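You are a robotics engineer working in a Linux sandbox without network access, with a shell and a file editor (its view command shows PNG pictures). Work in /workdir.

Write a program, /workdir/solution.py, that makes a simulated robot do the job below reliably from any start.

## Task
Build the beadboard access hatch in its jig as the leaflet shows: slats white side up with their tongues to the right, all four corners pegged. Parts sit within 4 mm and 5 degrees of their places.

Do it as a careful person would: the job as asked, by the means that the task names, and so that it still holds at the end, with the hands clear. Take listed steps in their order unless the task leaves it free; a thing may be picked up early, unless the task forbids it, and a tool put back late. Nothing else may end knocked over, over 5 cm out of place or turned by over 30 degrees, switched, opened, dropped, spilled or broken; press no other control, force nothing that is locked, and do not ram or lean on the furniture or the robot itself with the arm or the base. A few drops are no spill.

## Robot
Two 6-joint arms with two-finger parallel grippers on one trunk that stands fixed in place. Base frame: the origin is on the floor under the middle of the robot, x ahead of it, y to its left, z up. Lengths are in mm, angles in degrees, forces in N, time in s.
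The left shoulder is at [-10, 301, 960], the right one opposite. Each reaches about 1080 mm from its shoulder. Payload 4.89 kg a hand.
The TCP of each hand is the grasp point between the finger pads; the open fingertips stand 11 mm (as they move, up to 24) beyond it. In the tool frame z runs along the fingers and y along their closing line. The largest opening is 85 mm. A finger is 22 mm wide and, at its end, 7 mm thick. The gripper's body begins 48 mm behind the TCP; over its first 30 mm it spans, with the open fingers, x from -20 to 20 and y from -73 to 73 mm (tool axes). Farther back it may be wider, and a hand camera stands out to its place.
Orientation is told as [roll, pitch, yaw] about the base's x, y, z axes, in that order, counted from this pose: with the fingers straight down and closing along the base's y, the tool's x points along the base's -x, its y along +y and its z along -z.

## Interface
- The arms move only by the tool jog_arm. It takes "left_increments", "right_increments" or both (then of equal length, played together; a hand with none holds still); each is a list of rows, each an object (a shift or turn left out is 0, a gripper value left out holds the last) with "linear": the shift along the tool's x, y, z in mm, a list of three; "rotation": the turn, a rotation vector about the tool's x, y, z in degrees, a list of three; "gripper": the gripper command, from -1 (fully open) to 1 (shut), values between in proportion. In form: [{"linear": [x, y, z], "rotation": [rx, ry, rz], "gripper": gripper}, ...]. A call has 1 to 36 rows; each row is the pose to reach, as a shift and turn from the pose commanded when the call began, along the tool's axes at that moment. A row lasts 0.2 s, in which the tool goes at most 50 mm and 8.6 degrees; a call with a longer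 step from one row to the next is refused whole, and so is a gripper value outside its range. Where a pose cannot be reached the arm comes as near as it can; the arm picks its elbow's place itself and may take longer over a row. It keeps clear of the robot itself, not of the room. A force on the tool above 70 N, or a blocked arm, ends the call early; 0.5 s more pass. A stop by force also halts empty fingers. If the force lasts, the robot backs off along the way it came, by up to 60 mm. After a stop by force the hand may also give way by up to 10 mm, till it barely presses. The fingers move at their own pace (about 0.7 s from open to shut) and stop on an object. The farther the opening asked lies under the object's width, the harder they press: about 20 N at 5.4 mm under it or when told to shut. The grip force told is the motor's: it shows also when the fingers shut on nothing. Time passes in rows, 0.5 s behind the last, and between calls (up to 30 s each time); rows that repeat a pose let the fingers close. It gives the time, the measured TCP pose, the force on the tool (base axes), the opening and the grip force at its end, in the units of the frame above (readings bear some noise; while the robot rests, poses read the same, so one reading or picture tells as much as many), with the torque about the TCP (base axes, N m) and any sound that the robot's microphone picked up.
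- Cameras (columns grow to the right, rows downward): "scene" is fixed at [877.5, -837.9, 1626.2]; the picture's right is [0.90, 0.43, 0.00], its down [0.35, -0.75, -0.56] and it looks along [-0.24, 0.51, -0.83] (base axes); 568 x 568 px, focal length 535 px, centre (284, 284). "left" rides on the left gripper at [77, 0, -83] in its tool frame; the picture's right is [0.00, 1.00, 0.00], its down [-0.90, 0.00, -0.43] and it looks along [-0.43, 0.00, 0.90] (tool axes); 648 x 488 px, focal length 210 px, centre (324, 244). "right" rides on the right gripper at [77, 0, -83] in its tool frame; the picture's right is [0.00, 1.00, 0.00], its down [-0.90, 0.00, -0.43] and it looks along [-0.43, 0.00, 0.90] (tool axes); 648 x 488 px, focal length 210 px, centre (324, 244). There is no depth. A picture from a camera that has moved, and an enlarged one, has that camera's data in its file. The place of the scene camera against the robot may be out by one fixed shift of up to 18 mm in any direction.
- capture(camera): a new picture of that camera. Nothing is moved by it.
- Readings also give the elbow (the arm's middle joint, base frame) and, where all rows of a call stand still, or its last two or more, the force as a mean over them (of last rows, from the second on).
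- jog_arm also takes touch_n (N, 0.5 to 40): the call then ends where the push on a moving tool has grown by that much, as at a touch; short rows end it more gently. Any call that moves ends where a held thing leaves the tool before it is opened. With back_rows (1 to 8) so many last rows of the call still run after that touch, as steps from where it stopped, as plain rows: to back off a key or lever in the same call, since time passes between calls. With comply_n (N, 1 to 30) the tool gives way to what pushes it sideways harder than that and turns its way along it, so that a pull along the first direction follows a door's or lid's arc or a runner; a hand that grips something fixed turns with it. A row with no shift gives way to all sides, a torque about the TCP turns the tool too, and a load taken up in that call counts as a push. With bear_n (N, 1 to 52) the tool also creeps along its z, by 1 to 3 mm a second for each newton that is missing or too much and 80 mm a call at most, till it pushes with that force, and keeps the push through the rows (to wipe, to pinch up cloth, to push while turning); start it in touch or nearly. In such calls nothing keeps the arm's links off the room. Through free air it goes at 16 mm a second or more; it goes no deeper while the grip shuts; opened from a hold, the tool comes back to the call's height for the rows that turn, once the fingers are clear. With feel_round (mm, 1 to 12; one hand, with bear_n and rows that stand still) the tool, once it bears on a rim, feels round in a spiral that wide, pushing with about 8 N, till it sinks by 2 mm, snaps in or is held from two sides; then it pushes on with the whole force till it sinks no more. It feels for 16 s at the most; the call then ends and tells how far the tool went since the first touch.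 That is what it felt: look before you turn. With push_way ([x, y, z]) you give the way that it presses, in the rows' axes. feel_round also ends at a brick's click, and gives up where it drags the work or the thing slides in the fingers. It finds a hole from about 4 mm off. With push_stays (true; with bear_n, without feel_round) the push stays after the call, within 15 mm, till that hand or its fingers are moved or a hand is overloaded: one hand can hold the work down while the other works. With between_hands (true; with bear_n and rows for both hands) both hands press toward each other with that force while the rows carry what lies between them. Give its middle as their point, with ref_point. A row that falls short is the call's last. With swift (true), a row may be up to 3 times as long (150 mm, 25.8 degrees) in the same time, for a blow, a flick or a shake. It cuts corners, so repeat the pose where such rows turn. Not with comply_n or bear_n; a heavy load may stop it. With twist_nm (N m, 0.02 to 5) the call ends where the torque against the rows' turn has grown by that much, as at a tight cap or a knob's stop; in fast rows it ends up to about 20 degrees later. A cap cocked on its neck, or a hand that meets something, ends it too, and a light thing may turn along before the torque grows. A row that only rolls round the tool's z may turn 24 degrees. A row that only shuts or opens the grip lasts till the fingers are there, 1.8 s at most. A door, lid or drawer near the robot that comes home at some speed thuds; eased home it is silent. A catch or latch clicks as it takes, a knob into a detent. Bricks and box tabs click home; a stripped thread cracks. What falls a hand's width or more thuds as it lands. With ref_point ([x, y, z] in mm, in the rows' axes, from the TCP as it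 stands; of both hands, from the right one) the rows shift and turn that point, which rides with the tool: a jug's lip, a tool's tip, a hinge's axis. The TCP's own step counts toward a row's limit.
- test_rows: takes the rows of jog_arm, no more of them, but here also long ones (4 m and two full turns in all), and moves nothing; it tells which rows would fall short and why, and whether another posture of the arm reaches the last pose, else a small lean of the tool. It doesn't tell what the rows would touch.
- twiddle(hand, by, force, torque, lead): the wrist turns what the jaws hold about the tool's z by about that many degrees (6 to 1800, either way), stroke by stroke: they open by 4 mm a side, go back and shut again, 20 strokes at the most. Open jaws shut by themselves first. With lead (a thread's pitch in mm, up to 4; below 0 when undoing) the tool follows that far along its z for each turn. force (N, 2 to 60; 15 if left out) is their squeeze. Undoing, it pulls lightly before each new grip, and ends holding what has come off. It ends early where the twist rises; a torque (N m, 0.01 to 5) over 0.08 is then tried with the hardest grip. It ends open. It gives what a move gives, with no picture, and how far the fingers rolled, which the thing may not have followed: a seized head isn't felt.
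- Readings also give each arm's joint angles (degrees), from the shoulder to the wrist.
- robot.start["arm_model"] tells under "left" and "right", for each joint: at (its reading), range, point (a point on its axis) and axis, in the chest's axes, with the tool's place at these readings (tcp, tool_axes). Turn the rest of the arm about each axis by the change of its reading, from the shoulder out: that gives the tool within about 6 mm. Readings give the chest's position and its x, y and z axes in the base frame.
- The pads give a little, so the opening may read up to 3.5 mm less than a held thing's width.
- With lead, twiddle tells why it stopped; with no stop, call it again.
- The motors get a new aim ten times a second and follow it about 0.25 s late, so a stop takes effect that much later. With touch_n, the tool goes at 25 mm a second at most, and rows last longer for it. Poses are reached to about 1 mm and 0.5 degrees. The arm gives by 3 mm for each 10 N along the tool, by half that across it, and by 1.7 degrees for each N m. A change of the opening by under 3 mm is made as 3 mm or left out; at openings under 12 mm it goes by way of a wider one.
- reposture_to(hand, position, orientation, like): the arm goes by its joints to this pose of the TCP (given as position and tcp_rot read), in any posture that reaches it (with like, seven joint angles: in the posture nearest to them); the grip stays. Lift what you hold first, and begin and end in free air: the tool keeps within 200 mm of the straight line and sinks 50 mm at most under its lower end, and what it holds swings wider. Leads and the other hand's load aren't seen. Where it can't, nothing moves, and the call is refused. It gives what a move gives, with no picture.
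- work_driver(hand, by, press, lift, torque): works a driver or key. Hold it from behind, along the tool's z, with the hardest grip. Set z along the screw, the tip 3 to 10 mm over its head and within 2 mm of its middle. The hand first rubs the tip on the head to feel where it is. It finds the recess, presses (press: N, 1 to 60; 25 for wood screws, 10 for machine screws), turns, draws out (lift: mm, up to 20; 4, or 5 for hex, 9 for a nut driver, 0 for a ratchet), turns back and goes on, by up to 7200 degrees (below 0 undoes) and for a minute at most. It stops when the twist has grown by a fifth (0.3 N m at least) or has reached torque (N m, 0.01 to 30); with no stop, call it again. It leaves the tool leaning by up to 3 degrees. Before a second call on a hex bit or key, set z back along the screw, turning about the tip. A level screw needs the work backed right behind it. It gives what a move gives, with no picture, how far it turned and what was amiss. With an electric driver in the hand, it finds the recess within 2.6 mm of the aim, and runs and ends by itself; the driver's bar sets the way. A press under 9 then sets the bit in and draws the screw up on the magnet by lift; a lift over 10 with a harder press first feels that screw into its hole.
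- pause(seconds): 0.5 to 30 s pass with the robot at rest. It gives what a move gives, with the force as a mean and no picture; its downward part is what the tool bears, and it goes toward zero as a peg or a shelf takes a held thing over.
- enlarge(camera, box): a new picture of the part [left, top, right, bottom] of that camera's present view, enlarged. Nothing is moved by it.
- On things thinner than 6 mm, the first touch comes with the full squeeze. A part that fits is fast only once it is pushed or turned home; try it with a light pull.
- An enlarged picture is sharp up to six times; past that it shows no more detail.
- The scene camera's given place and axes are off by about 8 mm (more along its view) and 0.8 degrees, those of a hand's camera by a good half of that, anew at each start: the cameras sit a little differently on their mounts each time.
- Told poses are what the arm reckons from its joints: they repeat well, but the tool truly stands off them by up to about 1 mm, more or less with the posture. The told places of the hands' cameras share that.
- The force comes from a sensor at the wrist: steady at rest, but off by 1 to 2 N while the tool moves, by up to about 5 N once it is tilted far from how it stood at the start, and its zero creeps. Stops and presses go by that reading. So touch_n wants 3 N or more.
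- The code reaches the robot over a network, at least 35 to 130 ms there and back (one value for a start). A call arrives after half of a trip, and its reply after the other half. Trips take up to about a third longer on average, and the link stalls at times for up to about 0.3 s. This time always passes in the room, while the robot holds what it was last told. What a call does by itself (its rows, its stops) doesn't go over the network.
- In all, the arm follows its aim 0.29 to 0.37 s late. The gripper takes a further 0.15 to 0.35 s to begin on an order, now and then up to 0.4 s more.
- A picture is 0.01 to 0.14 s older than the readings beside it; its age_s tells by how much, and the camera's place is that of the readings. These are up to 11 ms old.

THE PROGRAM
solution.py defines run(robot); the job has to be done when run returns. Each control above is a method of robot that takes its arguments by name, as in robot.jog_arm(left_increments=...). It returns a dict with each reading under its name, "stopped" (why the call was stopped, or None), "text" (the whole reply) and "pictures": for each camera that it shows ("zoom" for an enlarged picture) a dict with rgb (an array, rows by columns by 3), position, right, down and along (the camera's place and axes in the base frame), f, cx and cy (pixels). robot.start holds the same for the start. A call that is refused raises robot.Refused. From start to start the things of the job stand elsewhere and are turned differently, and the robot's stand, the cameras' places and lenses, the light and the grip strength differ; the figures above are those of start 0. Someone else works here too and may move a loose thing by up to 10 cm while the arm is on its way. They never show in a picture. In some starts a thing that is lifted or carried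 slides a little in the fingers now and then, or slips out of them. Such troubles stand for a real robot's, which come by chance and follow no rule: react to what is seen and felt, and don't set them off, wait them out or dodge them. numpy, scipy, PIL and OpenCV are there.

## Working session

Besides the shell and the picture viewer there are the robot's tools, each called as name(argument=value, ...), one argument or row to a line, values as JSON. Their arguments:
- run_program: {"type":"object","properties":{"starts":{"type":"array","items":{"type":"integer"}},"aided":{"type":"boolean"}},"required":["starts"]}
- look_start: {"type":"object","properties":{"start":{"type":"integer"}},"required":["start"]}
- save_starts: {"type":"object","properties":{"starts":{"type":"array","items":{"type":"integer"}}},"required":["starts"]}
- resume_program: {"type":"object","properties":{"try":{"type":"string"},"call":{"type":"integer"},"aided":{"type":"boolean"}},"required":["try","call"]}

Start 0 reads:
t: 0.0
left_position: [559.4, -31.7, 1083.9]
left_tcp_rot: [0.0, -0.1, 0.0]
left_wrist_force: [0.0, 0.0, 0.0]
left_moment: [0.0, 0.0, 0.0]
left_finger_gap: 85.2
left_finger_force: 0.1
left_joint angles: [30.6, 23.4, 0.0, 70.2, 93.6, 90.0, 30.6]
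left_elbow: [201.1, 328.0, 1350.0]
right_position: [487.9, -465.6, 1055.1]
right_tcp_rot: [0.3, -0.1, 0.1]
right_wrist_force: [0.0, 0.0, 0.0]
right_moment: [0.0, 0.0, 0.0]
right_finger_gap: 85.2
right_finger_force: 0.1
right_joint angles: [-24.4, -10.1, 0.0, 112.1, 101.9, 89.7, -24.5]
right_elbow: [-4.9, -383.2, 1377.9]
chest position: [0.1, -0.0, 960.1]
chest axes: [[1.0, 0.0002, 0.0], [-0.0002, 1.0, 0.0], [0.0, 0.0, 1.0]]
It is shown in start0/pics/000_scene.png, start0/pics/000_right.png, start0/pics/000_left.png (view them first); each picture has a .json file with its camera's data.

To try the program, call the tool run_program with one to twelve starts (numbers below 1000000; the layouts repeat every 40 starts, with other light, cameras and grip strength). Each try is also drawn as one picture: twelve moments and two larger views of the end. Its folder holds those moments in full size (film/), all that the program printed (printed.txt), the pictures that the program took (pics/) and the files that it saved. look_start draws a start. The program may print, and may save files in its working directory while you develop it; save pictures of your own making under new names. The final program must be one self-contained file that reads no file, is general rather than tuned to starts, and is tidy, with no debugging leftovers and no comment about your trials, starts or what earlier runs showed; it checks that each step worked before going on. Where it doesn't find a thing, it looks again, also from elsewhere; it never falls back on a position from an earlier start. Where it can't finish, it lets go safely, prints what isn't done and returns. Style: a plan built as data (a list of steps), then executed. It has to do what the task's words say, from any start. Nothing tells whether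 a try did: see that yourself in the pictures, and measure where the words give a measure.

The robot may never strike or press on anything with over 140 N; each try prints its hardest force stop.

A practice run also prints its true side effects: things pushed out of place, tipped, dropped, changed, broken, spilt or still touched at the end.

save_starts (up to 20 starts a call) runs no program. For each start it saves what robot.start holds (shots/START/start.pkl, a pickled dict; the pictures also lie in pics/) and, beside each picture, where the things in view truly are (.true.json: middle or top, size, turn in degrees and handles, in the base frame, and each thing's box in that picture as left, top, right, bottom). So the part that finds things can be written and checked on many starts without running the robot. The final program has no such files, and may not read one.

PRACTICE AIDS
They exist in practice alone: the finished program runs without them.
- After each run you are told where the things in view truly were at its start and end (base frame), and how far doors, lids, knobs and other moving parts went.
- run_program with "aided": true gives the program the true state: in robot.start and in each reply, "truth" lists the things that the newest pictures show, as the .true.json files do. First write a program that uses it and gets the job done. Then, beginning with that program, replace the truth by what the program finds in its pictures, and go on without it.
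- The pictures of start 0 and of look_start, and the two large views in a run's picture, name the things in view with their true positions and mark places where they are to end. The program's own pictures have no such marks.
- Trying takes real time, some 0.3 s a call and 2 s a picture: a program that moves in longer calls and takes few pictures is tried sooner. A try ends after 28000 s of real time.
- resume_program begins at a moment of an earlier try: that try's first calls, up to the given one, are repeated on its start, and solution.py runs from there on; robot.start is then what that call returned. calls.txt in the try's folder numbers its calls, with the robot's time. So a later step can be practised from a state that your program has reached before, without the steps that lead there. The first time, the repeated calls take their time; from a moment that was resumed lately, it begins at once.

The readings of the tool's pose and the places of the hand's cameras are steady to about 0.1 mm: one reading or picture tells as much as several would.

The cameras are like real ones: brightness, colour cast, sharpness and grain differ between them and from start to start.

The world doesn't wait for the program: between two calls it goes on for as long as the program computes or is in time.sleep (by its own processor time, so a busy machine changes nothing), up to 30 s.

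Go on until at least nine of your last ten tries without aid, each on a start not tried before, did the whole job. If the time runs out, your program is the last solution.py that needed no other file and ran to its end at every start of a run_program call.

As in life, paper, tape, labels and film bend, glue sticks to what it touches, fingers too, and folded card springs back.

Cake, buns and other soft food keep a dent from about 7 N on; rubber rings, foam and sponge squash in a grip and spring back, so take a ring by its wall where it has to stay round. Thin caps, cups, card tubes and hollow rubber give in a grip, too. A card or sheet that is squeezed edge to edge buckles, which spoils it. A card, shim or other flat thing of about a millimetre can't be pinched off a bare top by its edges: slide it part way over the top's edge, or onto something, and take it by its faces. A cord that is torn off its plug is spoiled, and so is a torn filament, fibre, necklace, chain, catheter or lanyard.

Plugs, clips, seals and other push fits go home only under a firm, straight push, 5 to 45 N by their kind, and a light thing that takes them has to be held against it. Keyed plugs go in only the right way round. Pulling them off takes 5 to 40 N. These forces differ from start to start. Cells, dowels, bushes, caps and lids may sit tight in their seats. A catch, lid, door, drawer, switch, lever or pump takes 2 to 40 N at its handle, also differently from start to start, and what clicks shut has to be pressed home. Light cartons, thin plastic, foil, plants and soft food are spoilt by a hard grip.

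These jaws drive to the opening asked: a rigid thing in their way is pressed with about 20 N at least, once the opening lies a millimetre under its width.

```bash
cd /workdir; ls -laR . | head -50; cat start0/pics/*.json
```

```text
.:
total 16
drwxr-xr-x  4 agent agent 4096 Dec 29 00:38 .
drwxr-xr-x 22 root  root  4096 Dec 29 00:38 ..
drwxr-xr-x  2 agent agent 4096 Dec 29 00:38 pics
drwxr-xr-x  3 agent agent 4096 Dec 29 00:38 start0

./pics:
total 8
drwxr-xr-x 2 agent agent 4096 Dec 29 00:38 .
drwxr-xr-x 4 agent agent 4096 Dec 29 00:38 ..

./start0:
total 12
drwxr-xr-x 3 agent agent 4096 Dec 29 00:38 .
drwxr-xr-x 4 agent agent 4096 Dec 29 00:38 ..
drwxr-xr-x 2 agent agent 4096 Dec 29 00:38 pics

./start0/pics:
total 1440
drwxr-xr-x 2 agent agent   4096 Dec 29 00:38 .
drwxr-xr-x 3 agent agent   4096 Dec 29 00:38 ..
-rw-r--r-- 1 agent agent    194 Jan  1  1970 000_left.json
-rw-r--r-- 1 agent agent 470622 Jan  1  1970 000_left.png
-rw-r--r-- 1 agent agent    193 Jan  1  1970 000_right.json
-rw-r--r-- 1 agent agent 497747 Jan  1  1970 000_right.png
-rw-r--r-- 1 agent agent    194 Jan  1  1970 000_scene.json
-rw-r--r-- 1 agent agent 482670 Jan  1  1970 000_scene.png
{"position": [482.7, -31.3, 1167.1], "right": [0.0001, 1.0, -0.0017], "down": [0.9018, 0.0007, 0.4323], "along": [0.4323, -0.0016, -0.9018], "f": 210.2, "cx": 324.0, "cy": 244.0, "age_s": 0.046}{"position": [411.0, -467.3, 1137.6], "right": [-0.0019, 1.0, 0.0043], "down": [0.9019, -0.0001, 0.432], "along": [0.432, 0.0047, -0.9019], "f": 210.2, "cx": 324.0, "cy": 244.0, "age_s": 0.032}{"position": [877.5, -837.9, 1626.2], "right": [0.904, 0.4275, 0.0], "down": [0.3533, -0.747, -0.5631], "along": [-0.2407, 0.5091, -0.8264], "f": 535.2, "cx": 284.0, "cy": 284.0, "age_s": 0.092}
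```

View /workdir/start0/pics/000_scene.png

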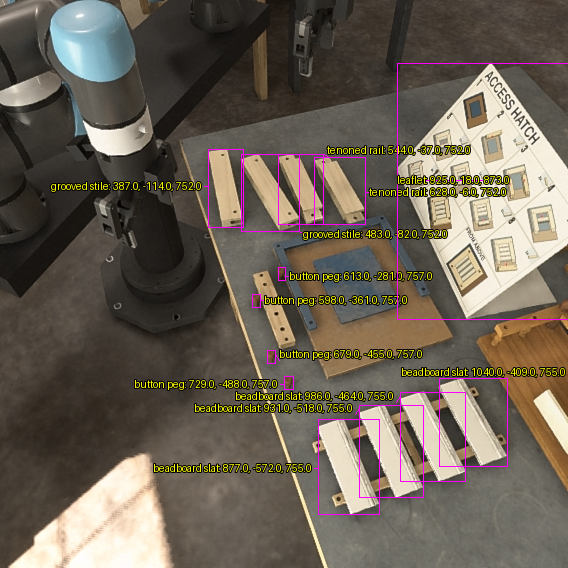

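View /workdir/start0/pics/000_right.png

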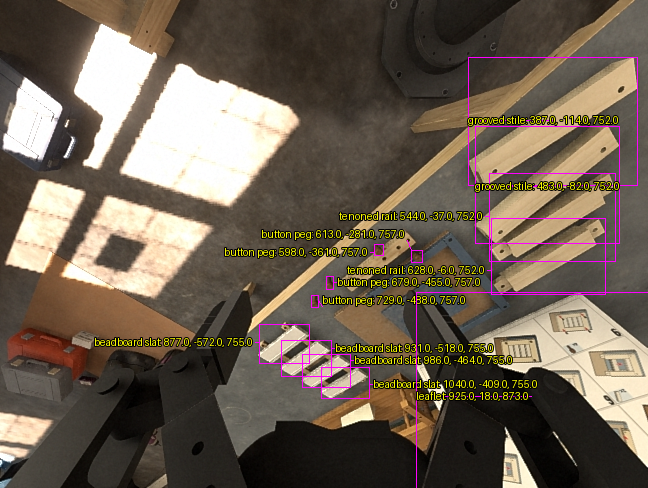

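View /workdir/start0/pics/000_left.png

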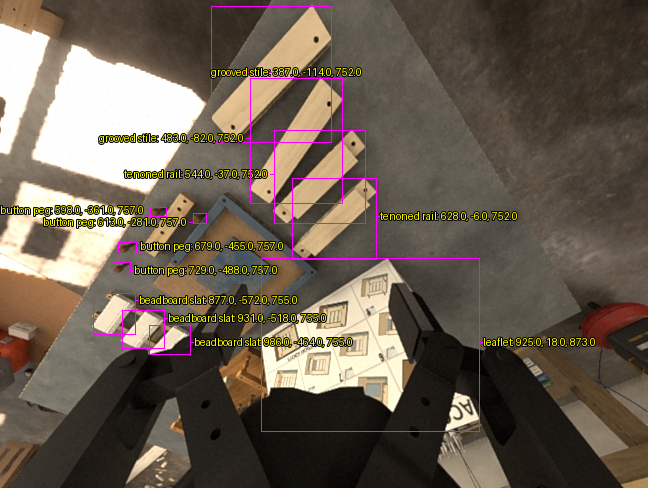

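save_starts(
  starts=[0,1,2,3,4,5,6,7,8,9,10,11,12,13,14,15,16,17,18,19],
)

```text
shots/0: start.pkl, pics/000_scene.true.json, pics/000_right.true.json, pics/000_left.true.json
shots/1: start.pkl, pics/000_scene.true.json, pics/000_right.true.json, pics/000_left.true.json
shots/2: start.pkl, pics/000_scene.true.json, pics/000_right.true.json, pics/000_left.true.json
shots/3: start.pkl, pics/000_scene.true.json, pics/000_right.true.json, pics/000_left.true.json
shots/4: start.pkl, pics/000_scene.true.json, pics/000_right.true.json, pics/000_left.true.json
shots/5: start.pkl, pics/000_scene.true.json, pics/000_right.true.json, pics/000_left.true.json
shots/6: start.pkl, pics/000_scene.true.json, pics/000_right.true.json, pics/000_left.true.json
shots/7: start.pkl, pics/000_scene.true.json, pics/000_right.true.json, pics/000_left.true.json
shots/8: start.pkl, pics/000_scene.true.json, pics/000_right.true.json, pics/000_left.true.json
shots/9: start.pkl, pics/000_scene.true.json, pics/000_right.true.json, pics/000_left.true.json
shots/10: start.pkl, pics/000_scene.true.json, pics/000_right.true.json, pics/000_left.true.json
shots/11: start.pkl, pics/000_scene.true.json, pics/000_right.true.json, pics/000_left.true.json
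shots/12: start.pkl, pics/000_scene.true.json, pics/000_right.true.json, pics/000_left.true.json
shots/13: start.pkl, pics/000_scene.true.json, pics/000_right.true.json, pics/000_left.true.json
shots/14: start.pkl, pics/000_scene.true.json, pics/000_right.true.json, pics/000_left.true.json
shots/15: start.pkl, pics/000_scene.true.json, pics/000_right.true.json, pics/000_left.true.json
shots/16: start.pkl, pics/000_scene.true.json, pics/000_right.true.json, pics/000_left.true.json
shots/17: start.pkl, pics/000_scene.true.json, pics/000_right.true.json, pics/000_left.true.json
shots/18: start.pkl, pics/000_scene.true.json, pics/000_right.true.json, pics/000_left.true.json
shots/19: start.pkl, pics/000_scene.true.json, pics/000_right.true.json, pics/000_left.true.json
```

```bash
cd /workdir; ls -R shots | head -30; cat shots/0/pics/*scene.true.json; nproc; free -g; python3 -c "import cv2, scipy, numpy, sys; print(cv2.__version__, scipy.__version__, numpy.__version__, sys.version)"; pip list 2>/dev/null
```

```text
shots:
0
1
10
11
12
13
14
15
16
17
18
19
2
3
4
5
6
7
8
9

shots/0:
pics
start.pkl

shots/0/pics:
000_left.json
000_left.png
000_left.true.json
{"time_s": 0.0, "things": [{"name": "grooved stile", "centre": [387.0, -114.0, 752.0], "size": [45.0, 220.0, 24.0], "yaw": 38.0, "tilt": 0, "foot_top_z": [740.0, 764.0], "box": [208, 149, 243, 227]}, {"name": "tenoned rail", "centre": [544.0, -37.0, 752.0], "size": [212.0, 45.0, 24.0], "yaw": -46.0, "tilt": 0, "foot_top_z": [740.0, 764.0], "box": [278, 154, 323, 224]}, {"name": "grooved stile", "centre": [483.0, -82.0, 752.0], "size": [45.0, 220.0, 24.0], "yaw": 51.0, "tilt": 0, "foot_top_z": [740.0, 764.0], "box": [241, 154, 299, 231]}, {"name": "tenoned rail", "centre": [628.0, -6.0, 752.0], "size": [212.0, 45.0, 24.0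], "yaw": -44.0, "tilt": 0, "foot_top_z": [740.0, 764.0], "box": [314, 157, 365, 224]}, {"name": "beadboard slat", "centre": [877.0, -572.0, 755.0], "size": [47.0, 145.0, 10.0], "yaw": 45.0, "tilt": 0, "foot_top_z": [750.0, 760.0], "box": [318, 419, 379, 514]}, {"name": "button peg", "centre": [613.0, -281.0, 757.0], "size": [15.0, 15.0, 34.0], "yaw": 121.0, "tilt": 0, "foot_top_z": [740.0, 774.0], "box": [278, 267, 285, 280]}, {"name": "beadboard slat", "centre": [931.0, -518.0, 755.0], "size": [47.0, 145.0, 10.0], "yaw": 45.0, "tilt": 0, "foot_top_z": [750.0, 760.0], "box": [359, 405, 423, 497]}, {"name": "button peg", "centre": [598.0, -361.0, 757.0], "size": [15.0, 15.0, 34.0], "yaw": 171.0, "tilt": 0, "foot_top_z": [740.0, 774.0], "box": [252, 294, 260, 307]}, {"name": "beadboard slat", "centre": [986.0, -464.0, 755.0], "size": [47.0, 145.0, 10.0], "yaw": 45.0, "tilt": 0, "foot_top_z": [750.0, 760.0], "box": [400, 392, 465, 481]}, {"name": "button peg", "centre": [679.0, -455.0, 757.0], "size": [15.0, 15.0, 34.0], "yaw": 125.0, "tilt": 0, "foot_top_z": [740.0, 774.0], "box": [267, 350, 275, 363]}, {"name": "beadboard slat", "centre": [1040.0, -409.0, 755.0], "size": [47.0, 145.0, 10.0], "yaw": 45.0, "tilt": 0, "foot_top_z": [750.0, 760.0], "box": [439, 378, 507, 466]}, {"name": "button peg", "centre": [729.0, -488.0, 757.0], "size": [15.0, 15.0, 34.0], "yaw": 149.0, "tilt": 0, "foot_top_z": [740.0, 774.0], "box": [284, 376, 293, 389]}, {"name": "leaflet", "centre": [925.0, 18.0, 873.0], "size": [420.0, 193.0, 265.0], "yaw": -52.0, "tilt": 0, "foot_top_z": [740.0, 1005.0], "box": [397, 63, 568, 319]}]}2
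               total        used        free      shared  buff/cache   available
Mem:               3           0           3           0           0           3
Swap:              0           0           0
4.12.0 1.16.1 2.3.5 3.13.15 (main, Aug  5 2026, 12:25:43) [GCC 15.3.0]
```

save_starts(
  starts=[20,21,22,23,24,25,26,27,28,29,30,31,32,33,34,35,36,37,38,39],
)

```text
shots/20: start.pkl, pics/000_scene.true.json, pics/000_right.true.json, pics/000_left.true.json
shots/21: start.pkl, pics/000_scene.true.json, pics/000_right.true.json, pics/000_left.true.json
shots/22: start.pkl, pics/000_scene.true.json, pics/000_right.true.json, pics/000_left.true.json
shots/23: start.pkl, pics/000_scene.true.json, pics/000_right.true.json, pics/000_left.true.json
shots/24: start.pkl, pics/000_scene.true.json, pics/000_right.true.json, pics/000_left.true.json
shots/25: start.pkl, pics/000_scene.true.json, pics/000_right.true.json, pics/000_left.true.json
shots/26: start.pkl, pics/000_scene.true.json, pics/000_right.true.json, pics/000_left.true.json
shots/27: start.pkl, pics/000_scene.true.json, pics/000_right.true.json, pics/000_left.true.json
shots/28: start.pkl, pics/000_scene.true.json, pics/000_right.true.json, pics/000_left.true.json
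shots/29: start.pkl, pics/000_scene.true.json, pics/000_right.true.json, pics/000_left.true.json
shots/30: start.pkl, pics/000_scene.true.json, pics/000_right.true.json, pics/000_left.true.json
shots/31: start.pkl, pics/000_scene.true.json, pics/000_right.true.json, pics/000_left.true.json
shots/32: start.pkl, pics/000_scene.true.json, pics/000_right.true.json, pics/000_left.true.json
shots/33: start.pkl, pics/000_scene.true.json, pics/000_right.true.json, pics/000_left.true.json
shots/34: start.pkl, pics/000_scene.true.json, pics/000_right.true.json, pics/000_left.true.json
shots/35: start.pkl, pics/000_scene.true.json, pics/000_right.true.json, pics/000_left.true.json
shots/36: start.pkl, pics/000_scene.true.json, pics/000_right.true.json, pics/000_left.true.json
shots/37: start.pkl, pics/000_scene.true.json, pics/000_right.true.json, pics/000_left.true.json
shots/38: start.pkl, pics/000_scene.true.json, pics/000_right.true.json, pics/000_left.true.json
shots/39: start.pkl, pics/000_scene.true.json, pics/000_right.true.json, pics/000_left.true.json
```

```bash
cd /workdir; ls shots/0/pics; python3 -c "
import pickle
d=pickle.load(open('shots/0/start.pkl','rb'))
for k,v in d.items():
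    if k=='pictures':
        for c,p in v.items(): print(c,{a:(b if a!='rgb' else b.shape) for a,b in p.items()})
    else: print(k,':',v)
"
python3 -c "
from PIL import Image
for b in range(2):
    im=Image.new('RGB',(568*3,568*2))
    for i in range(6):
        im.paste(Image.open(f'shots/{b*6+i}/pics/000_scene.png'),((i%3)*568,(i//3)*568))
    im.save(f'/tmp/m{b}.png')
"
```

```text
000_left.json
000_left.png
000_left.true.json
000_right.json
000_right.png
000_right.true.json
000_scene.json
000_scene.png
000_scene.true.json
stopped : None
text : t: 0.0
left_position: [559.4, -31.7, 1083.9]
left_tcp_rot: [0.0, -0.1, 0.0]
left_wrist_force: [0.0, 0.0, 0.0]
left_moment: [0.0, 0.0, 0.0]
left_finger_gap: 85.2
left_finger_force: 0.1
left_joint angles: [30.6, 23.4, 0.0, 70.2, 93.6, 90.0, 30.6]
left_elbow: [201.1, 328.0, 1350.0]
right_position: [487.9, -465.6, 1055.1]
right_tcp_rot: [0.3, -0.1, 0.1]
right_wrist_force: [0.0, 0.0, 0.0]
right_moment: [0.0, 0.0, 0.0]
right_finger_gap: 85.2
right_finger_force: 0.1
right_joint angles: [-24.4, -10.1, 0.0, 112.1, 101.9, 89.7, -24.5]
right_elbow: [-4.9, -383.2, 1377.9]
chest position: [0.1, -0.0, 960.1]
chest axes: [[1.0, 0.0002, 0.0], [-0.0002, 1.0, 0.0], [0.0, 0.0, 1.0]]
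t : 0.0
left_position : [559.4, -31.7, 1083.9]
left_tcp_rot : [0.0, -0.1, 0.0]
left_wrist_force : [0.0, 0.0, 0.0]
left_moment : [0.0, 0.0, 0.0]
left_finger_gap : 85.2
left_finger_force : 0.1
left_joint angles : [30.6, 23.4, 0.0, 70.2, 93.6, 90.0, 30.6]
left_elbow : [201.1, 328.0, 1350.0]
right_position : [487.9, -465.6, 1055.1]
right_tcp_rot : [0.3, -0.1, 0.1]
right_wrist_force : [0.0, 0.0, 0.0]
right_moment : [0.0, 0.0, 0.0]
right_finger_gap : 85.2
right_finger_force : 0.1
right_joint angles : [-24.4, -10.1, 0.0, 112.1, 101.9, 89.7, -24.5]
right_elbow : [-4.9, -383.2, 1377.9]
chest position : [0.1, -0.0, 960.1]
chest axes : [[1.0, 0.0002, 0.0], [-0.0002, 1.0, 0.0], [0.0, 0.0, 1.0]]
scene {'position': array([ 877.5, -837.9, 1626.2]), 'right': array([0.904 , 0.4275, 0.    ]), 'down': array([ 0.3533, -0.747 , -0.5631]), 'along': array([-0.2407,  0.5091, -0.8264]), 'f': 535.2, 'cx': 284.0, 'cy': 284.0, 'age_s': 0.092, 'rgb': (568, 568, 3)}
right {'position': array([ 411. , -467.3, 1137.6]), 'right': array([-0.0019,  1.    ,  0.0043]), 'down': array([ 9.019e-01, -1.000e-04,  4.320e-01]), 'along': array([ 0.432 ,  0.0047, -0.9019]), 'f': 210.2, 'cx': 324.0, 'cy': 244.0, 'age_s': 0.032, 'rgb': (488, 648, 3)}
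left {'position': array([ 482.7,  -31.3, 1167.1]), 'right': array([ 1.0e-04,  1.0e+00, -1.7e-03]), 'down': array([9.018e-01, 7.000e-04, 4.323e-01]), 'along': array([ 0.4323, -0.0016, -0.9018]), 'f': 210.2, 'cx': 324.0, 'cy': 244.0, 'age_s': 0.046, 'rgb': (488, 648, 3)}
arm_model : {'left': {'at': [30.64, 23.36, 0.0, 70.2, 93.63, 90.0, 30.63], 'range': [[-170.0, 170.0], [-95.0, 112.0], [0.0, 0.0], [2.0, 164.0], [-66.0, 273.0], [-170.0, 170.0], [-175.0, 175.0]], 'point': [[60.0, 420.0, 0.0], [-10.3, 301.3, 0.0], [-10.3, 301.3, 0.0], [201.4, 328.1, 390.2], [538.0, 128.7, 365.8], [473.3, 19.4, 365.8], [559.4, -31.6, 265.9]], 'axis': [[0.0, 0.0, -1.0], [0.5097, 0.8604, 0.0], [0.0, 0.0, 0.0], [0.5097, 0.8604, 0.0], [-0.5097, -0.8604, 0.0], [0.8604, -0.5097, 0.0012], [-0.001, 0.0006, 1.0]], 'slides': [False, False, False, False, False, False, False], 'tcp': [559.6, -31.7, 123.9], 'tool_axes': [[-1.0, 0.0003, -0.001], [0.0003, 1.0, -0.0006], [0.001, -0.0006, -1.0]]}, 'right': {'at': [-24.43, -10.14, 0.0, 112.09, 101.86, 89.69, -24.54], 'range': [[-170.0, 170.0], [-95.0, 112.0], [0.0, 0.0], [2.0, 164.0], [-66.0, 273.0], [-170.0, 170.0], [-175.0, 175.0]], 'point': [[60.0, -420.0, 0.0], [117.1, -294.4, 0.0], [117.1, -294.4, 0.0], [-5.2, -382.7, 418.4], [343.9, -541.3, 337.2], [396.5, -425.7, 337.2], [487.6, -466.5, 237.1]], 'axis': [[0.0, 0.0, 1.0], [0.4136, 0.9104, 0.0], [0.0, 0.0, 0.0], [0.4136, 0.9104, 0.0], [-0.4136, -0.9104, 0.0], [-0.9104, 0.4136, 0.0015], [0.0009, 0.0056, -1.0]], 'slides': [False, False, False, False, False, False, False], 'tcp': [487.7, -465.7, 95.0], 'tool_axes': [[-1.0, -0.0019, -0.0009], [-0.0019, 1.0, 0.0055], [0.0009, 0.0056, -1.0]]}}
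```

View /tmp/m0.png

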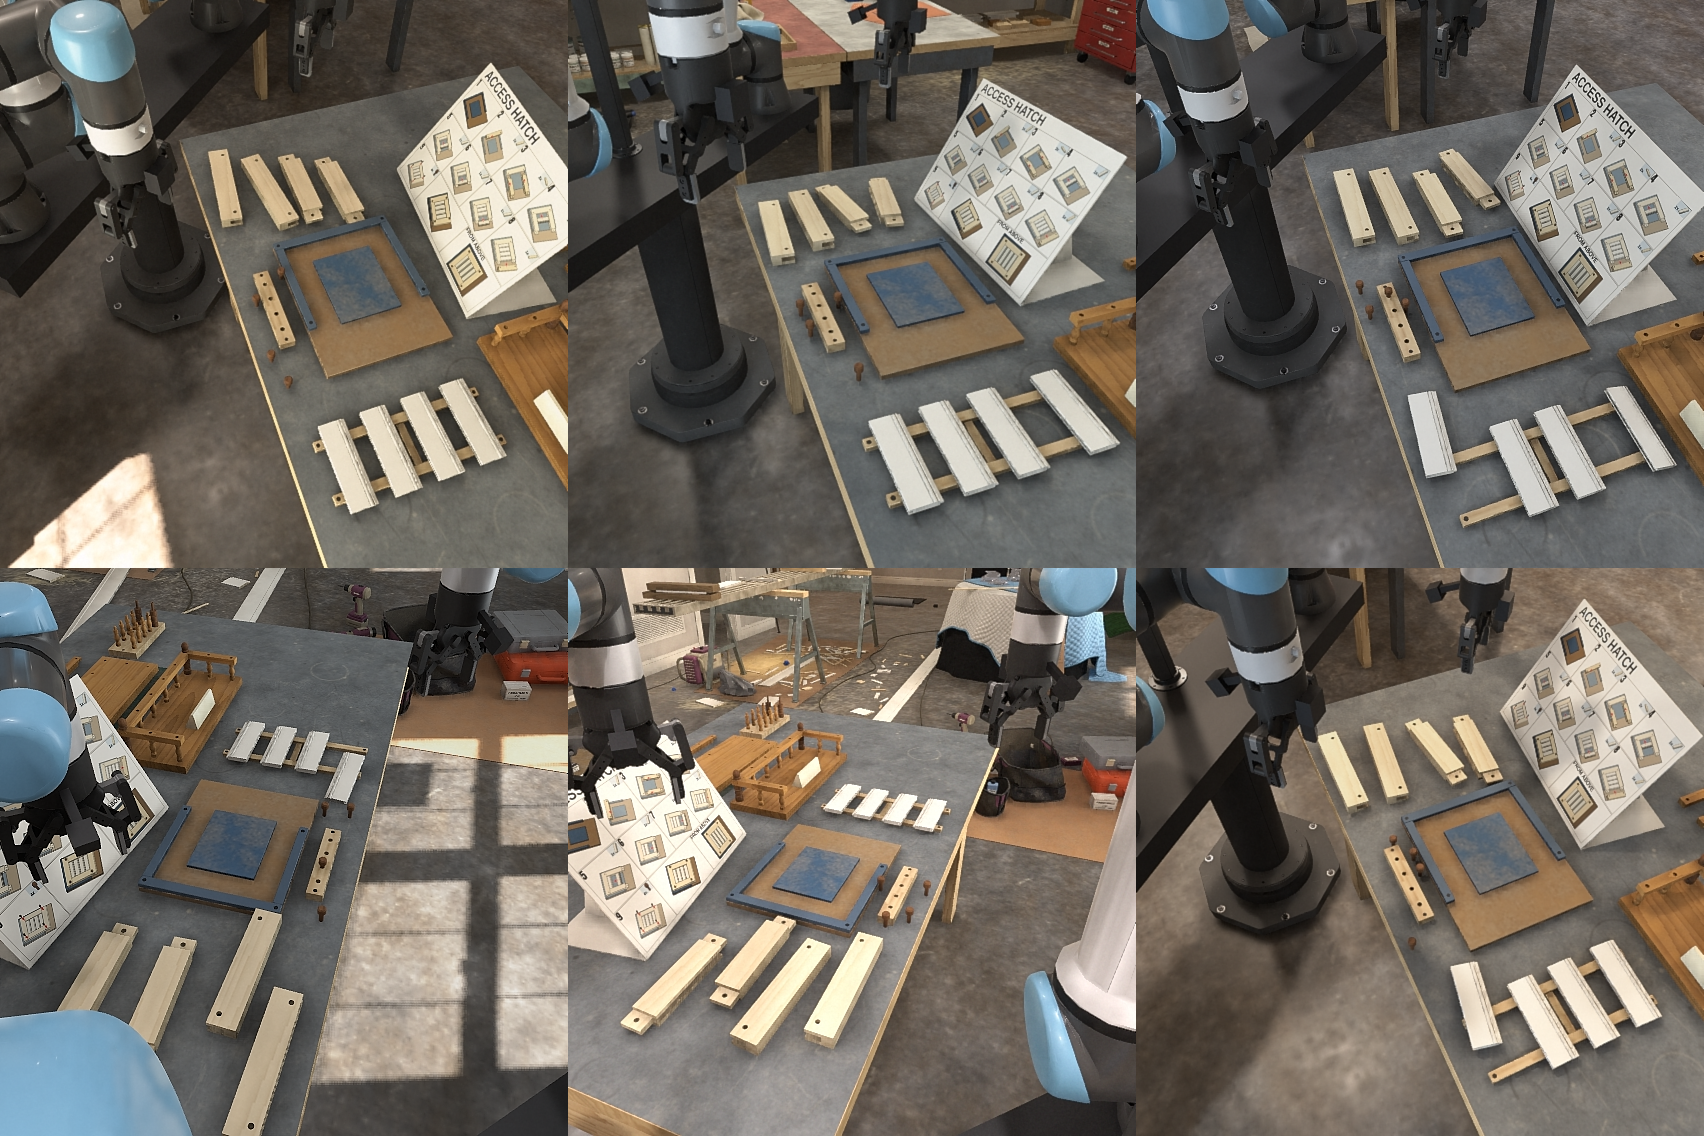

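View /tmp/m1.png

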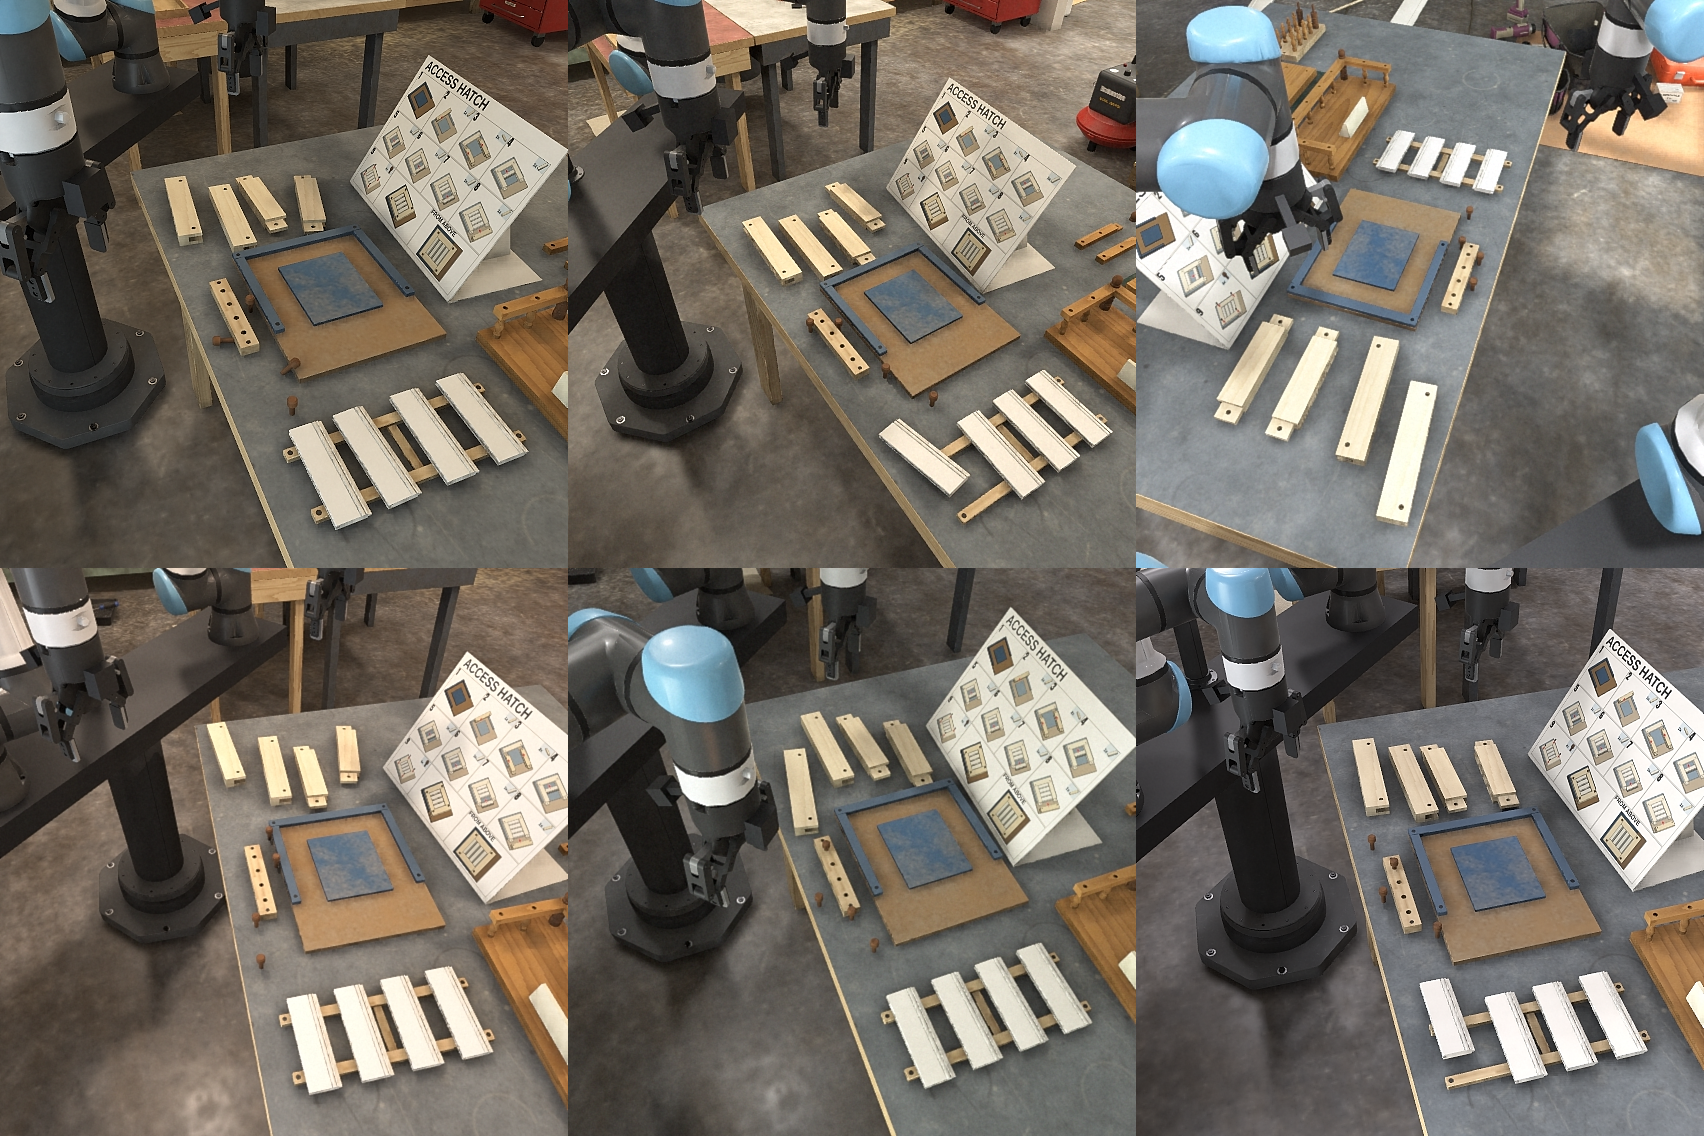

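```bash
cd /workdir; python3 -c "
import json,pickle
for s in range(40):
    T={}
    for c in ['scene','left','right']:
        for t in json.load(open(f'shots/{s}/pics/000_{c}.true.json'))['things']:
            T[(t['name'],tuple(t['centre']))]=t
    d=pickle.load(open(f'shots/{s}/start.pkl','rb'))
    o=f'{s}: '
    for k in sorted(T):
        t=T[k]
        o+=f\"{t['name'].split()[-1][:3]}({t['centre'][0]:.0f},{t['centre'][1]:.0f},{t['centre'][2]:.0f};{t['yaw']:.0f}{'' if t['tilt']==0 else '/'+str(t['tilt'])}) \"
    if s<14: print(o)
    print('  ',s,sorted(set((t['name'][-4:],tuple(int(v) for v in t['size'])) for t in T.values() if t['name']!='leaflet')), sum(t['name'][-4:]=='slat' for t in T.values()))
"
```

```text
0: sla(877,-572,755;45) sla(931,-518,755;45) sla(986,-464,755;45) sla(1040,-409,755;45) peg(598,-361,757;171) peg(613,-281,757;121) peg(679,-455,757;125) peg(729,-488,757;149) sti(387,-114,752;38) sti(483,-82,752;51) lea(925,18,873;-52) rai(544,-37,752;-46) rai(628,-6,752;-44) 
   0 [(' peg', (15, 15, 34)), ('rail', (212, 45, 24)), ('slat', (47, 145, 10)), ('tile', (45, 220, 24))] 4
1: sla(877,-502,755;45) sla(931,-447,755;45) sla(986,-393,755;45) sla(1063,-314,755;46) peg(595,-293,757;-94) peg(637,-333,757;-9) peg(645,-246,757;-109) peg(755,-387,757;144) sti(413,-89,752;41) sti(453,-13,752;45) lea(844,113,873;-41) rai(496,63,752;-36) rai(569,130,752;125) 
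   1 [(' peg', (15, 15, 34)), ('rail', (212, 45, 24)), ('slat', (47, 145, 10)), ('tile', (45, 220, 24))] 4
2: sla(783,-458,751;38/5) sla(931,-447,755;45) sla(986,-393,755;45) sla(1077,-303,751;44/19) peg(537,-253,757;14) peg(583,-297,757;-33) peg(595,-247,762;-45) peg(634,-255,757;71) sti(407,-55,752;42) sti(481,-14,752;45) lea(865,75,873;-45) rai(565,37,752;-44) rai(590,136,752;143) 
   2 [(' peg', (15, 15, 34)), ('rail', (212, 45, 24)), ('slat', (47, 145, 10)), ('tile', (45, 220, 24))] 4
3: sla(857,-425,753;40/6) sla(967,-412,755;45) sla(1021,-358,755;45) sla(1076,-303,755;45) peg(565,-177,757;142) peg(656,-238,762;-45) peg(757,-369,757;39) peg(786,-328,757;-127) sti(389,27,752;-137) sti(535,-20,752;43) lea(911,161,873;-53) rai(558,114,752;-43) rai(634,189,752;-45) 
   3 [(' peg', (15, 15, 34)), ('rail', (212, 45, 24)), ('slat', (47, 145, 10)), ('tile', (45, 220, 24))] 4
4: sla(877,-572,755;45) sla(931,-518,755;45) sla(986,-464,755;45) sla(1040,-409,755;45) peg(560,-339,757;-131) peg(567,-294,757;118) peg(618,-410,757;-129) peg(668,-334,757;-127) sti(457,-170,752;45) sti(484,-76,752;40) lea(875,64,873;-38) rai(573,71,752;132) rai(575,-51,752;-47) 
   4 [(' peg', (15, 15, 34)), ('rail', (212, 45, 24)), ('slat', (47, 145, 10)), ('tile', (45, 220, 24))] 4
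5: sla(823,-461,753;33/6) sla(931,-447,755;45) sla(986,-393,755;45) sla(1046,-334,755;42) peg(574,-213,757;168) peg(622,-227,757;120) peg(646,-256,757;-178) peg(688,-403,757;122) sti(395,-75,752;44) sti(471,-15,752;38) lea(865,140,873;-51) rai(563,59,752;-39) rai(643,97,752;129) 
   5 [(' peg', (15, 15, 34)), ('rail', (212, 45, 24)), ('slat', (47, 145, 10)), ('tile', (45, 220, 24))] 4
6: sla(912,-466,755;45) sla(960,-418,755;47) sla(1021,-357,755;45) sla(1076,-303,755;45) peg(681,-307,747;111/83) peg(688,-224,757;-56) peg(801,-323,753;-77/48) peg(833,-392,757;-177) sti(433,-10,752;39) sti(540,0,752;41) lea(921,147,873;-48) rai(571,76,752;-45) rai(664,113,752;-62) 
   6 [(' peg', (15, 15, 34)), ('rail', (212, 45, 24)), ('slat', (47, 145, 10)), ('tile', (45, 220, 24))] 4
7: sla(852,-514,754;55/7) sla(967,-483,755;45) sla(1021,-428,755;45) sla(1076,-374,755;45) peg(612,-299,757;67) peg(664,-288,757;70) peg(769,-372,757;-176) peg(856,-412,757;59) sti(466,-98,752;-137) sti(545,-72,752;43) lea(874,100,873;-53) rai(611,105,752;-45) rai(613,-20,752;132) 
   7 [(' peg', (15, 15, 34)), ('rail', (212, 45, 24)), ('slat', (47, 145, 10)), ('tile', (45, 220, 24))] 4
8: sla(877,-502,755;45) sla(931,-447,755;45) sla(986,-393,755;45) sla(1040,-338,755;45) peg(601,-293,757;-143) peg(651,-338,757;95) peg(704,-327,757;-78) peg(773,-385,757;-5) sti(367,-41,752;-129) sti(476,-22,752;51) lea(893,81,873;-45) rai(551,60,752;136) rai(620,130,752;-44) 
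   8 [(' peg', (15, 15, 34)), ('rail', (212, 45, 24)), ('slat', (47, 145, 10)), ('tile', (45, 220, 24))] 4
9: sla(877,-502,755;45) sla(931,-447,755;45) sla(986,-393,755;45) sla(1040,-338,755;45) peg(585,-179,757;-65) peg(637,-233,757;30) peg(684,-370,757;-67) peg(738,-434,757;-89) sti(345,-7,752;49) sti(475,6,752;42) lea(905,103,873;-38) rai(557,32,752;-49) rai(589,152,752;-58) 
   9 [(' peg', (15, 15, 34)), ('rail', (212, 45, 24)), ('slat', (47, 145, 10)), ('tile', (45, 220, 24))] 4
10: sla(912,-396,755;45) sla(967,-341,755;45) sla(1021,-287,755;45) sla(1076,-232,755;45) peg(631,-141,762;-45) peg(670,-248,757;152) peg(733,-249,757;-85) peg(792,-289,757;120) sti(502,115,752;46) sti(511,-21,752;35) lea(884,201,873;-47) rai(572,159,752;-42) rai(670,180,752;-48) 
   10 [(' peg', (15, 15, 34)), ('rail', (212, 45, 24)), ('slat', (47, 145, 10)), ('tile', (45, 220, 24))] 4
11: sla(828,-470,754;45/8) sla(931,-447,755;45) sla(986,-393,755;45) sla(1040,-338,755;45) peg(525,-213,757;-125) peg(595,-247,762;-45) peg(614,-313,757;-147) peg(734,-334,757;-114) sti(408,-44,752;41) sti(493,-18,752;46) lea(875,133,873;-39) rai(541,28,752;-44) rai(623,90,752;132) 
   11 [(' peg', (15, 15, 34)), ('rail', (212, 45, 24)), ('slat', (47, 145, 10)), ('tile', (45, 220, 24))] 4
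12: sla(912,-537,755;45) sla(967,-483,755;45) sla(1021,-428,755;45) sla(1076,-374,755;45) peg(571,-170,757;-67) peg(627,-245,757;161) peg(674,-400,757;7) peg(783,-485,757;106) sti(431,-86,752;43) sti(543,-58,752;45) lea(912,96,873;-40) rai(573,5,752;-43) rai(628,89,752;-47) 
   12 [(' peg', (15, 15, 34)), ('rail', (212, 45, 24)), ('slat', (47, 145, 10)), ('tile', (45, 220, 24))] 4
13: sla(912,-467,755;45) sla(967,-412,755;45) sla(1021,-358,755;45) sla(1049,-250,754;37/8) peg(600,-188,757;-65) peg(607,-254,757;153) peg(609,-69,757;-86) peg(699,-238,757;31) sti(447,-13,752;51) sti(513,33,752;41) lea(897,142,873;-44) rai(597,56,752;-48) rai(635,159,752;140) 
   13 [(' peg', (15, 15, 34)), ('rail', (212, 45, 24)), ('slat', (47, 145, 10)), ('tile', (45, 220, 24))] 4
   14 [(' peg', (15, 15, 34)), ('rail', (212, 45, 24)), ('slat', (47, 145, 10)), ('tile', (45, 220, 24))] 4
   15 [(' peg', (15, 15, 34)), ('rail', (212, 45, 24)), ('slat', (47, 145, 10)), ('tile', (45, 220, 24))] 4
   16 [(' peg', (15, 15, 34)), ('rail', (212, 45, 24)), ('slat', (47, 145, 10)), ('tile', (45, 220, 24))] 4
   17 [(' peg', (15, 15, 34)), ('rail', (212, 45, 24)), ('slat', (47, 145, 10)), ('tile', (45, 220, 24))] 4
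   18 [(' peg', (15, 15, 34)), ('rail', (212, 45, 24)), ('slat', (47, 145, 10)), ('tile', (45, 220, 24))] 4
   19 [(' peg', (15, 15, 34)), ('rail', (212, 45, 24)), ('slat', (47, 145, 10)), ('tile', (45, 220, 24))] 4
   20 [(' peg', (15, 15, 34)), ('rail', (212, 45, 24)), ('slat', (47, 145, 10)), ('tile', (45, 220, 24))] 4
   21 [(' peg', (15, 15, 34)), ('rail', (212, 45, 24)), ('slat', (47, 145, 10)), ('tile', (45, 220, 24))] 4
   22 [(' peg', (15, 15, 34)), ('rail', (212, 45, 24)), ('slat', (47, 145, 10)), ('tile', (45, 220, 24))] 4
   23 [(' peg', (15, 15, 34)), ('rail', (212, 45, 24)), ('slat', (47, 145, 10)), ('tile', (45, 220, 24))] 4
   24 [(' peg', (15, 15, 34)), ('rail', (212, 45, 24)), ('slat', (47, 145, 10)), ('tile', (45, 220, 24))] 4
   25 [(' peg', (15, 15, 34)), ('rail', (212, 45, 24)), ('slat', (47, 145, 10)), ('tile', (45, 220, 24))] 4
   26 [(' peg', (15, 15, 34)), ('rail', (212, 45, 24)), ('slat', (47, 145, 10)), ('tile', (45, 220, 24))] 4
   27 [(' peg', (15, 15, 34)), ('rail', (212, 45, 24)), ('slat', (47, 145, 10)), ('tile', (45, 220, 24))] 4
   28 [(' peg', (15, 15, 34)), ('rail', (212, 45, 24)), ('slat', (47, 145, 10)), ('tile', (45, 220, 24))] 4
   29 [(' peg', (15, 15, 34)), ('rail', (212, 45, 24)), ('slat', (47, 145, 10)), ('tile', (45, 220, 24))] 4
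   30 [(' peg', (15, 15, 34)), ('rail', (212, 45, 24)), ('slat', (47, 145, 10)), ('tile', (45, 220, 24))] 4
   31 [(' peg', (15, 15, 34)), ('rail', (212, 45, 24)), ('slat', (47, 145, 10)), ('tile', (45, 220, 24))] 4
   32 [(' peg', (15, 15, 34)), ('rail', (212, 45, 24)), ('slat', (47, 145, 10)), ('tile', (45, 220, 24))] 4
   33 [(' peg', (15, 15, 34)), ('rail', (212, 45, 24)), ('slat', (47, 145, 10)), ('tile', (45, 220, 24))] 4
   34 [(' peg', (15, 15, 34)), ('rail', (212, 45, 24)), ('slat', (47, 145, 10)), ('tile', (45, 220, 24))] 4
   35 [(' peg', (15, 15, 34)), ('rail', (212, 45, 24)), ('slat', (47, 145, 10)), ('tile', (45, 220, 24))] 4
   36 [(' peg', (15, 15, 34)), ('rail', (212, 45, 24)), ('slat', (47, 145, 10)), ('tile', (45, 220, 24))] 4
   37 [(' peg', (15, 15, 34)), ('rail', (212, 45, 24)), ('slat', (47, 145, 10)), ('tile', (45, 220, 24))] 4
   38 [(' peg', (15, 15, 34)), ('rail', (212, 45, 24)), ('slat', (47, 145, 10)), ('tile', (45, 220, 24))] 4
   39 [(' peg', (15, 15, 34)), ('rail', (212, 45, 24)), ('slat', (47, 145, 10)), ('tile', (45, 220, 24))] 4
```

```bash
cd /workdir; cat > solution.py <<'EOF'
def run(robot):
    r = robot.enlarge(camera="scene", box=[340, 60, 568, 320])
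    print(r["text"])
    print({k: v for k, v in r["pictures"]["zoom"].items() if k != "rgb"}, r["pictures"]["zoom"]["rgb"].shape)
    for box in ([385,70,485,170],[440,90,540,190],[345,120,445,220],[400,150,500,250],[460,130,560,230],[390,200,490,300],[340,170,440,270]):
        r = robot.enlarge(camera="scene", box=box)
    r = robot.enlarge(camera="scene", box=[220, 220, 460, 390])
    r = robot.enlarge(camera="scene", box=[170, 160, 340, 290])
    r = robot.enlarge(camera="scene", box=[280, 360, 560, 530])
EOF
```

```text
(no output)
```

run_program(
  starts=[1],
  aided=true,
)

```text
start 1: the program ran to its end; ended at 1 s after 11 calls; force stops 0; side effects: none; picture: runs/003_start1/film.png
truly, at the start (base frame, mm): grooved stile middle [413.0, -89.0, 752.0], turned 41.0 degrees; tenoned rail middle [496.0, 63.0, 752.0], turned -36.0 degrees; grooved stile middle [453.0, -13.0, 752.0], turned 45.0 degrees; tenoned rail middle [569.0, 130.0, 752.0], turned 125.0 degrees; beadboard slat middle [877.0, -502.0, 755.0], turned 45.0 degrees; button peg middle [595.0, -293.0, 757.0], turned -94.0 degrees; beadboard slat middle [931.0, -447.0, 755.0], turned 45.0 degrees; button peg middle [645.0, -246.0, 757.0], turned -109.0 degrees; beadboard slat middle [986.0, -393.0, 755.0], turned 45.0 degrees; button peg middle [637.0, -333.0, 757.0], turned -9.0 degrees; beadboard slat middle [1063.0, -314.0, 755.0], turned 46.0 degrees; button peg middle [755.0, -387.0, 757.0], turned 144.0 degrees; leaflet middle [844.0, 113.0, 873.0], turned -41.0 degrees
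truly, at the end (base frame, mm): grooved stile middle [413.0, -89.0, 752.0], turned 41.0 degrees; tenoned rail middle [496.0, 63.0, 752.0], turned -36.0 degrees; grooved stile middle [453.0, -13.0, 752.0], turned 45.0 degrees; tenoned rail middle [569.0, 130.0, 752.0], turned 125.0 degrees; beadboard slat middle [877.0, -502.0, 755.0], turned 45.0 degrees; button peg middle [595.0, -293.0, 757.0], turned -94.0 degrees; beadboard slat middle [931.0, -447.0, 755.0], turned 45.0 degrees; button peg middle [645.0, -246.0, 757.0], turned -109.0 degrees; beadboard slat middle [986.0, -393.0, 755.0], turned 45.0 degrees; button peg middle [637.0, -333.0, 757.0], turned -9.0 degrees; beadboard slat middle [1063.0, -314.0, 755.0], turned 46.0 degrees; button peg middle [755.0, -387.0, 757.0], turned 144.0 degrees; leaflet middle [844.0, 113.0, 873.0], turned -41.0 degrees
2.18 times; it has an f, cx and cy of its own
{'position': array([1026. , -958.1, 1401. ]), 'right': array([0.8986, 0.4387, 0.    ]), 'down': array([ 0.2669, -0.5466, -0.7938]), 'along': array([-0.3483,  0.7133, -0.6082]), 'f': 1254.1, 'cx': -52.4, 'cy': 489.4, 'age_s': 0.031} (568, 568, 3)
```

```bash
cd /workdir; ls -R runs/003_start1; cat runs/003_start1/calls.txt
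```

```text
runs/003_start1:
calls.txt
film
film.png
pics
printed.txt
solution.py

runs/003_start1/film:
00_0s.png
01_0s.png
02_0s.png
03_0s.png
04_0s.png
05_0s.png
06_1s.png
07_1s.png
08_1s.png
09_1s.png
10_1s.png
11_1s.png

runs/003_start1/pics:
000_left.json
000_left.png
000_right.json
000_right.png
000_scene.json
000_scene.png
001_zoom.json
001_zoom.png
002_zoom.json
002_zoom.png
003_zoom.json
003_zoom.png
004_zoom.json
004_zoom.png
005_zoom.json
005_zoom.png
006_zoom.json
006_zoom.png
007_zoom.json
007_zoom.png
008_zoom.json
008_zoom.png
009_zoom.json
009_zoom.png
010_zoom.json
010_zoom.png
011_zoom.json
011_zoom.png
1 0.1 s enlarge
2 0.1 s enlarge
3 0.2 s enlarge
4 0.3 s enlarge
5 0.3 s enlarge
6 0.4 s enlarge
7 0.5 s enlarge
8 0.6 s enlarge
9 0.6 s enlarge
10 0.7 s enlarge
11 0.8 s enlarge
```

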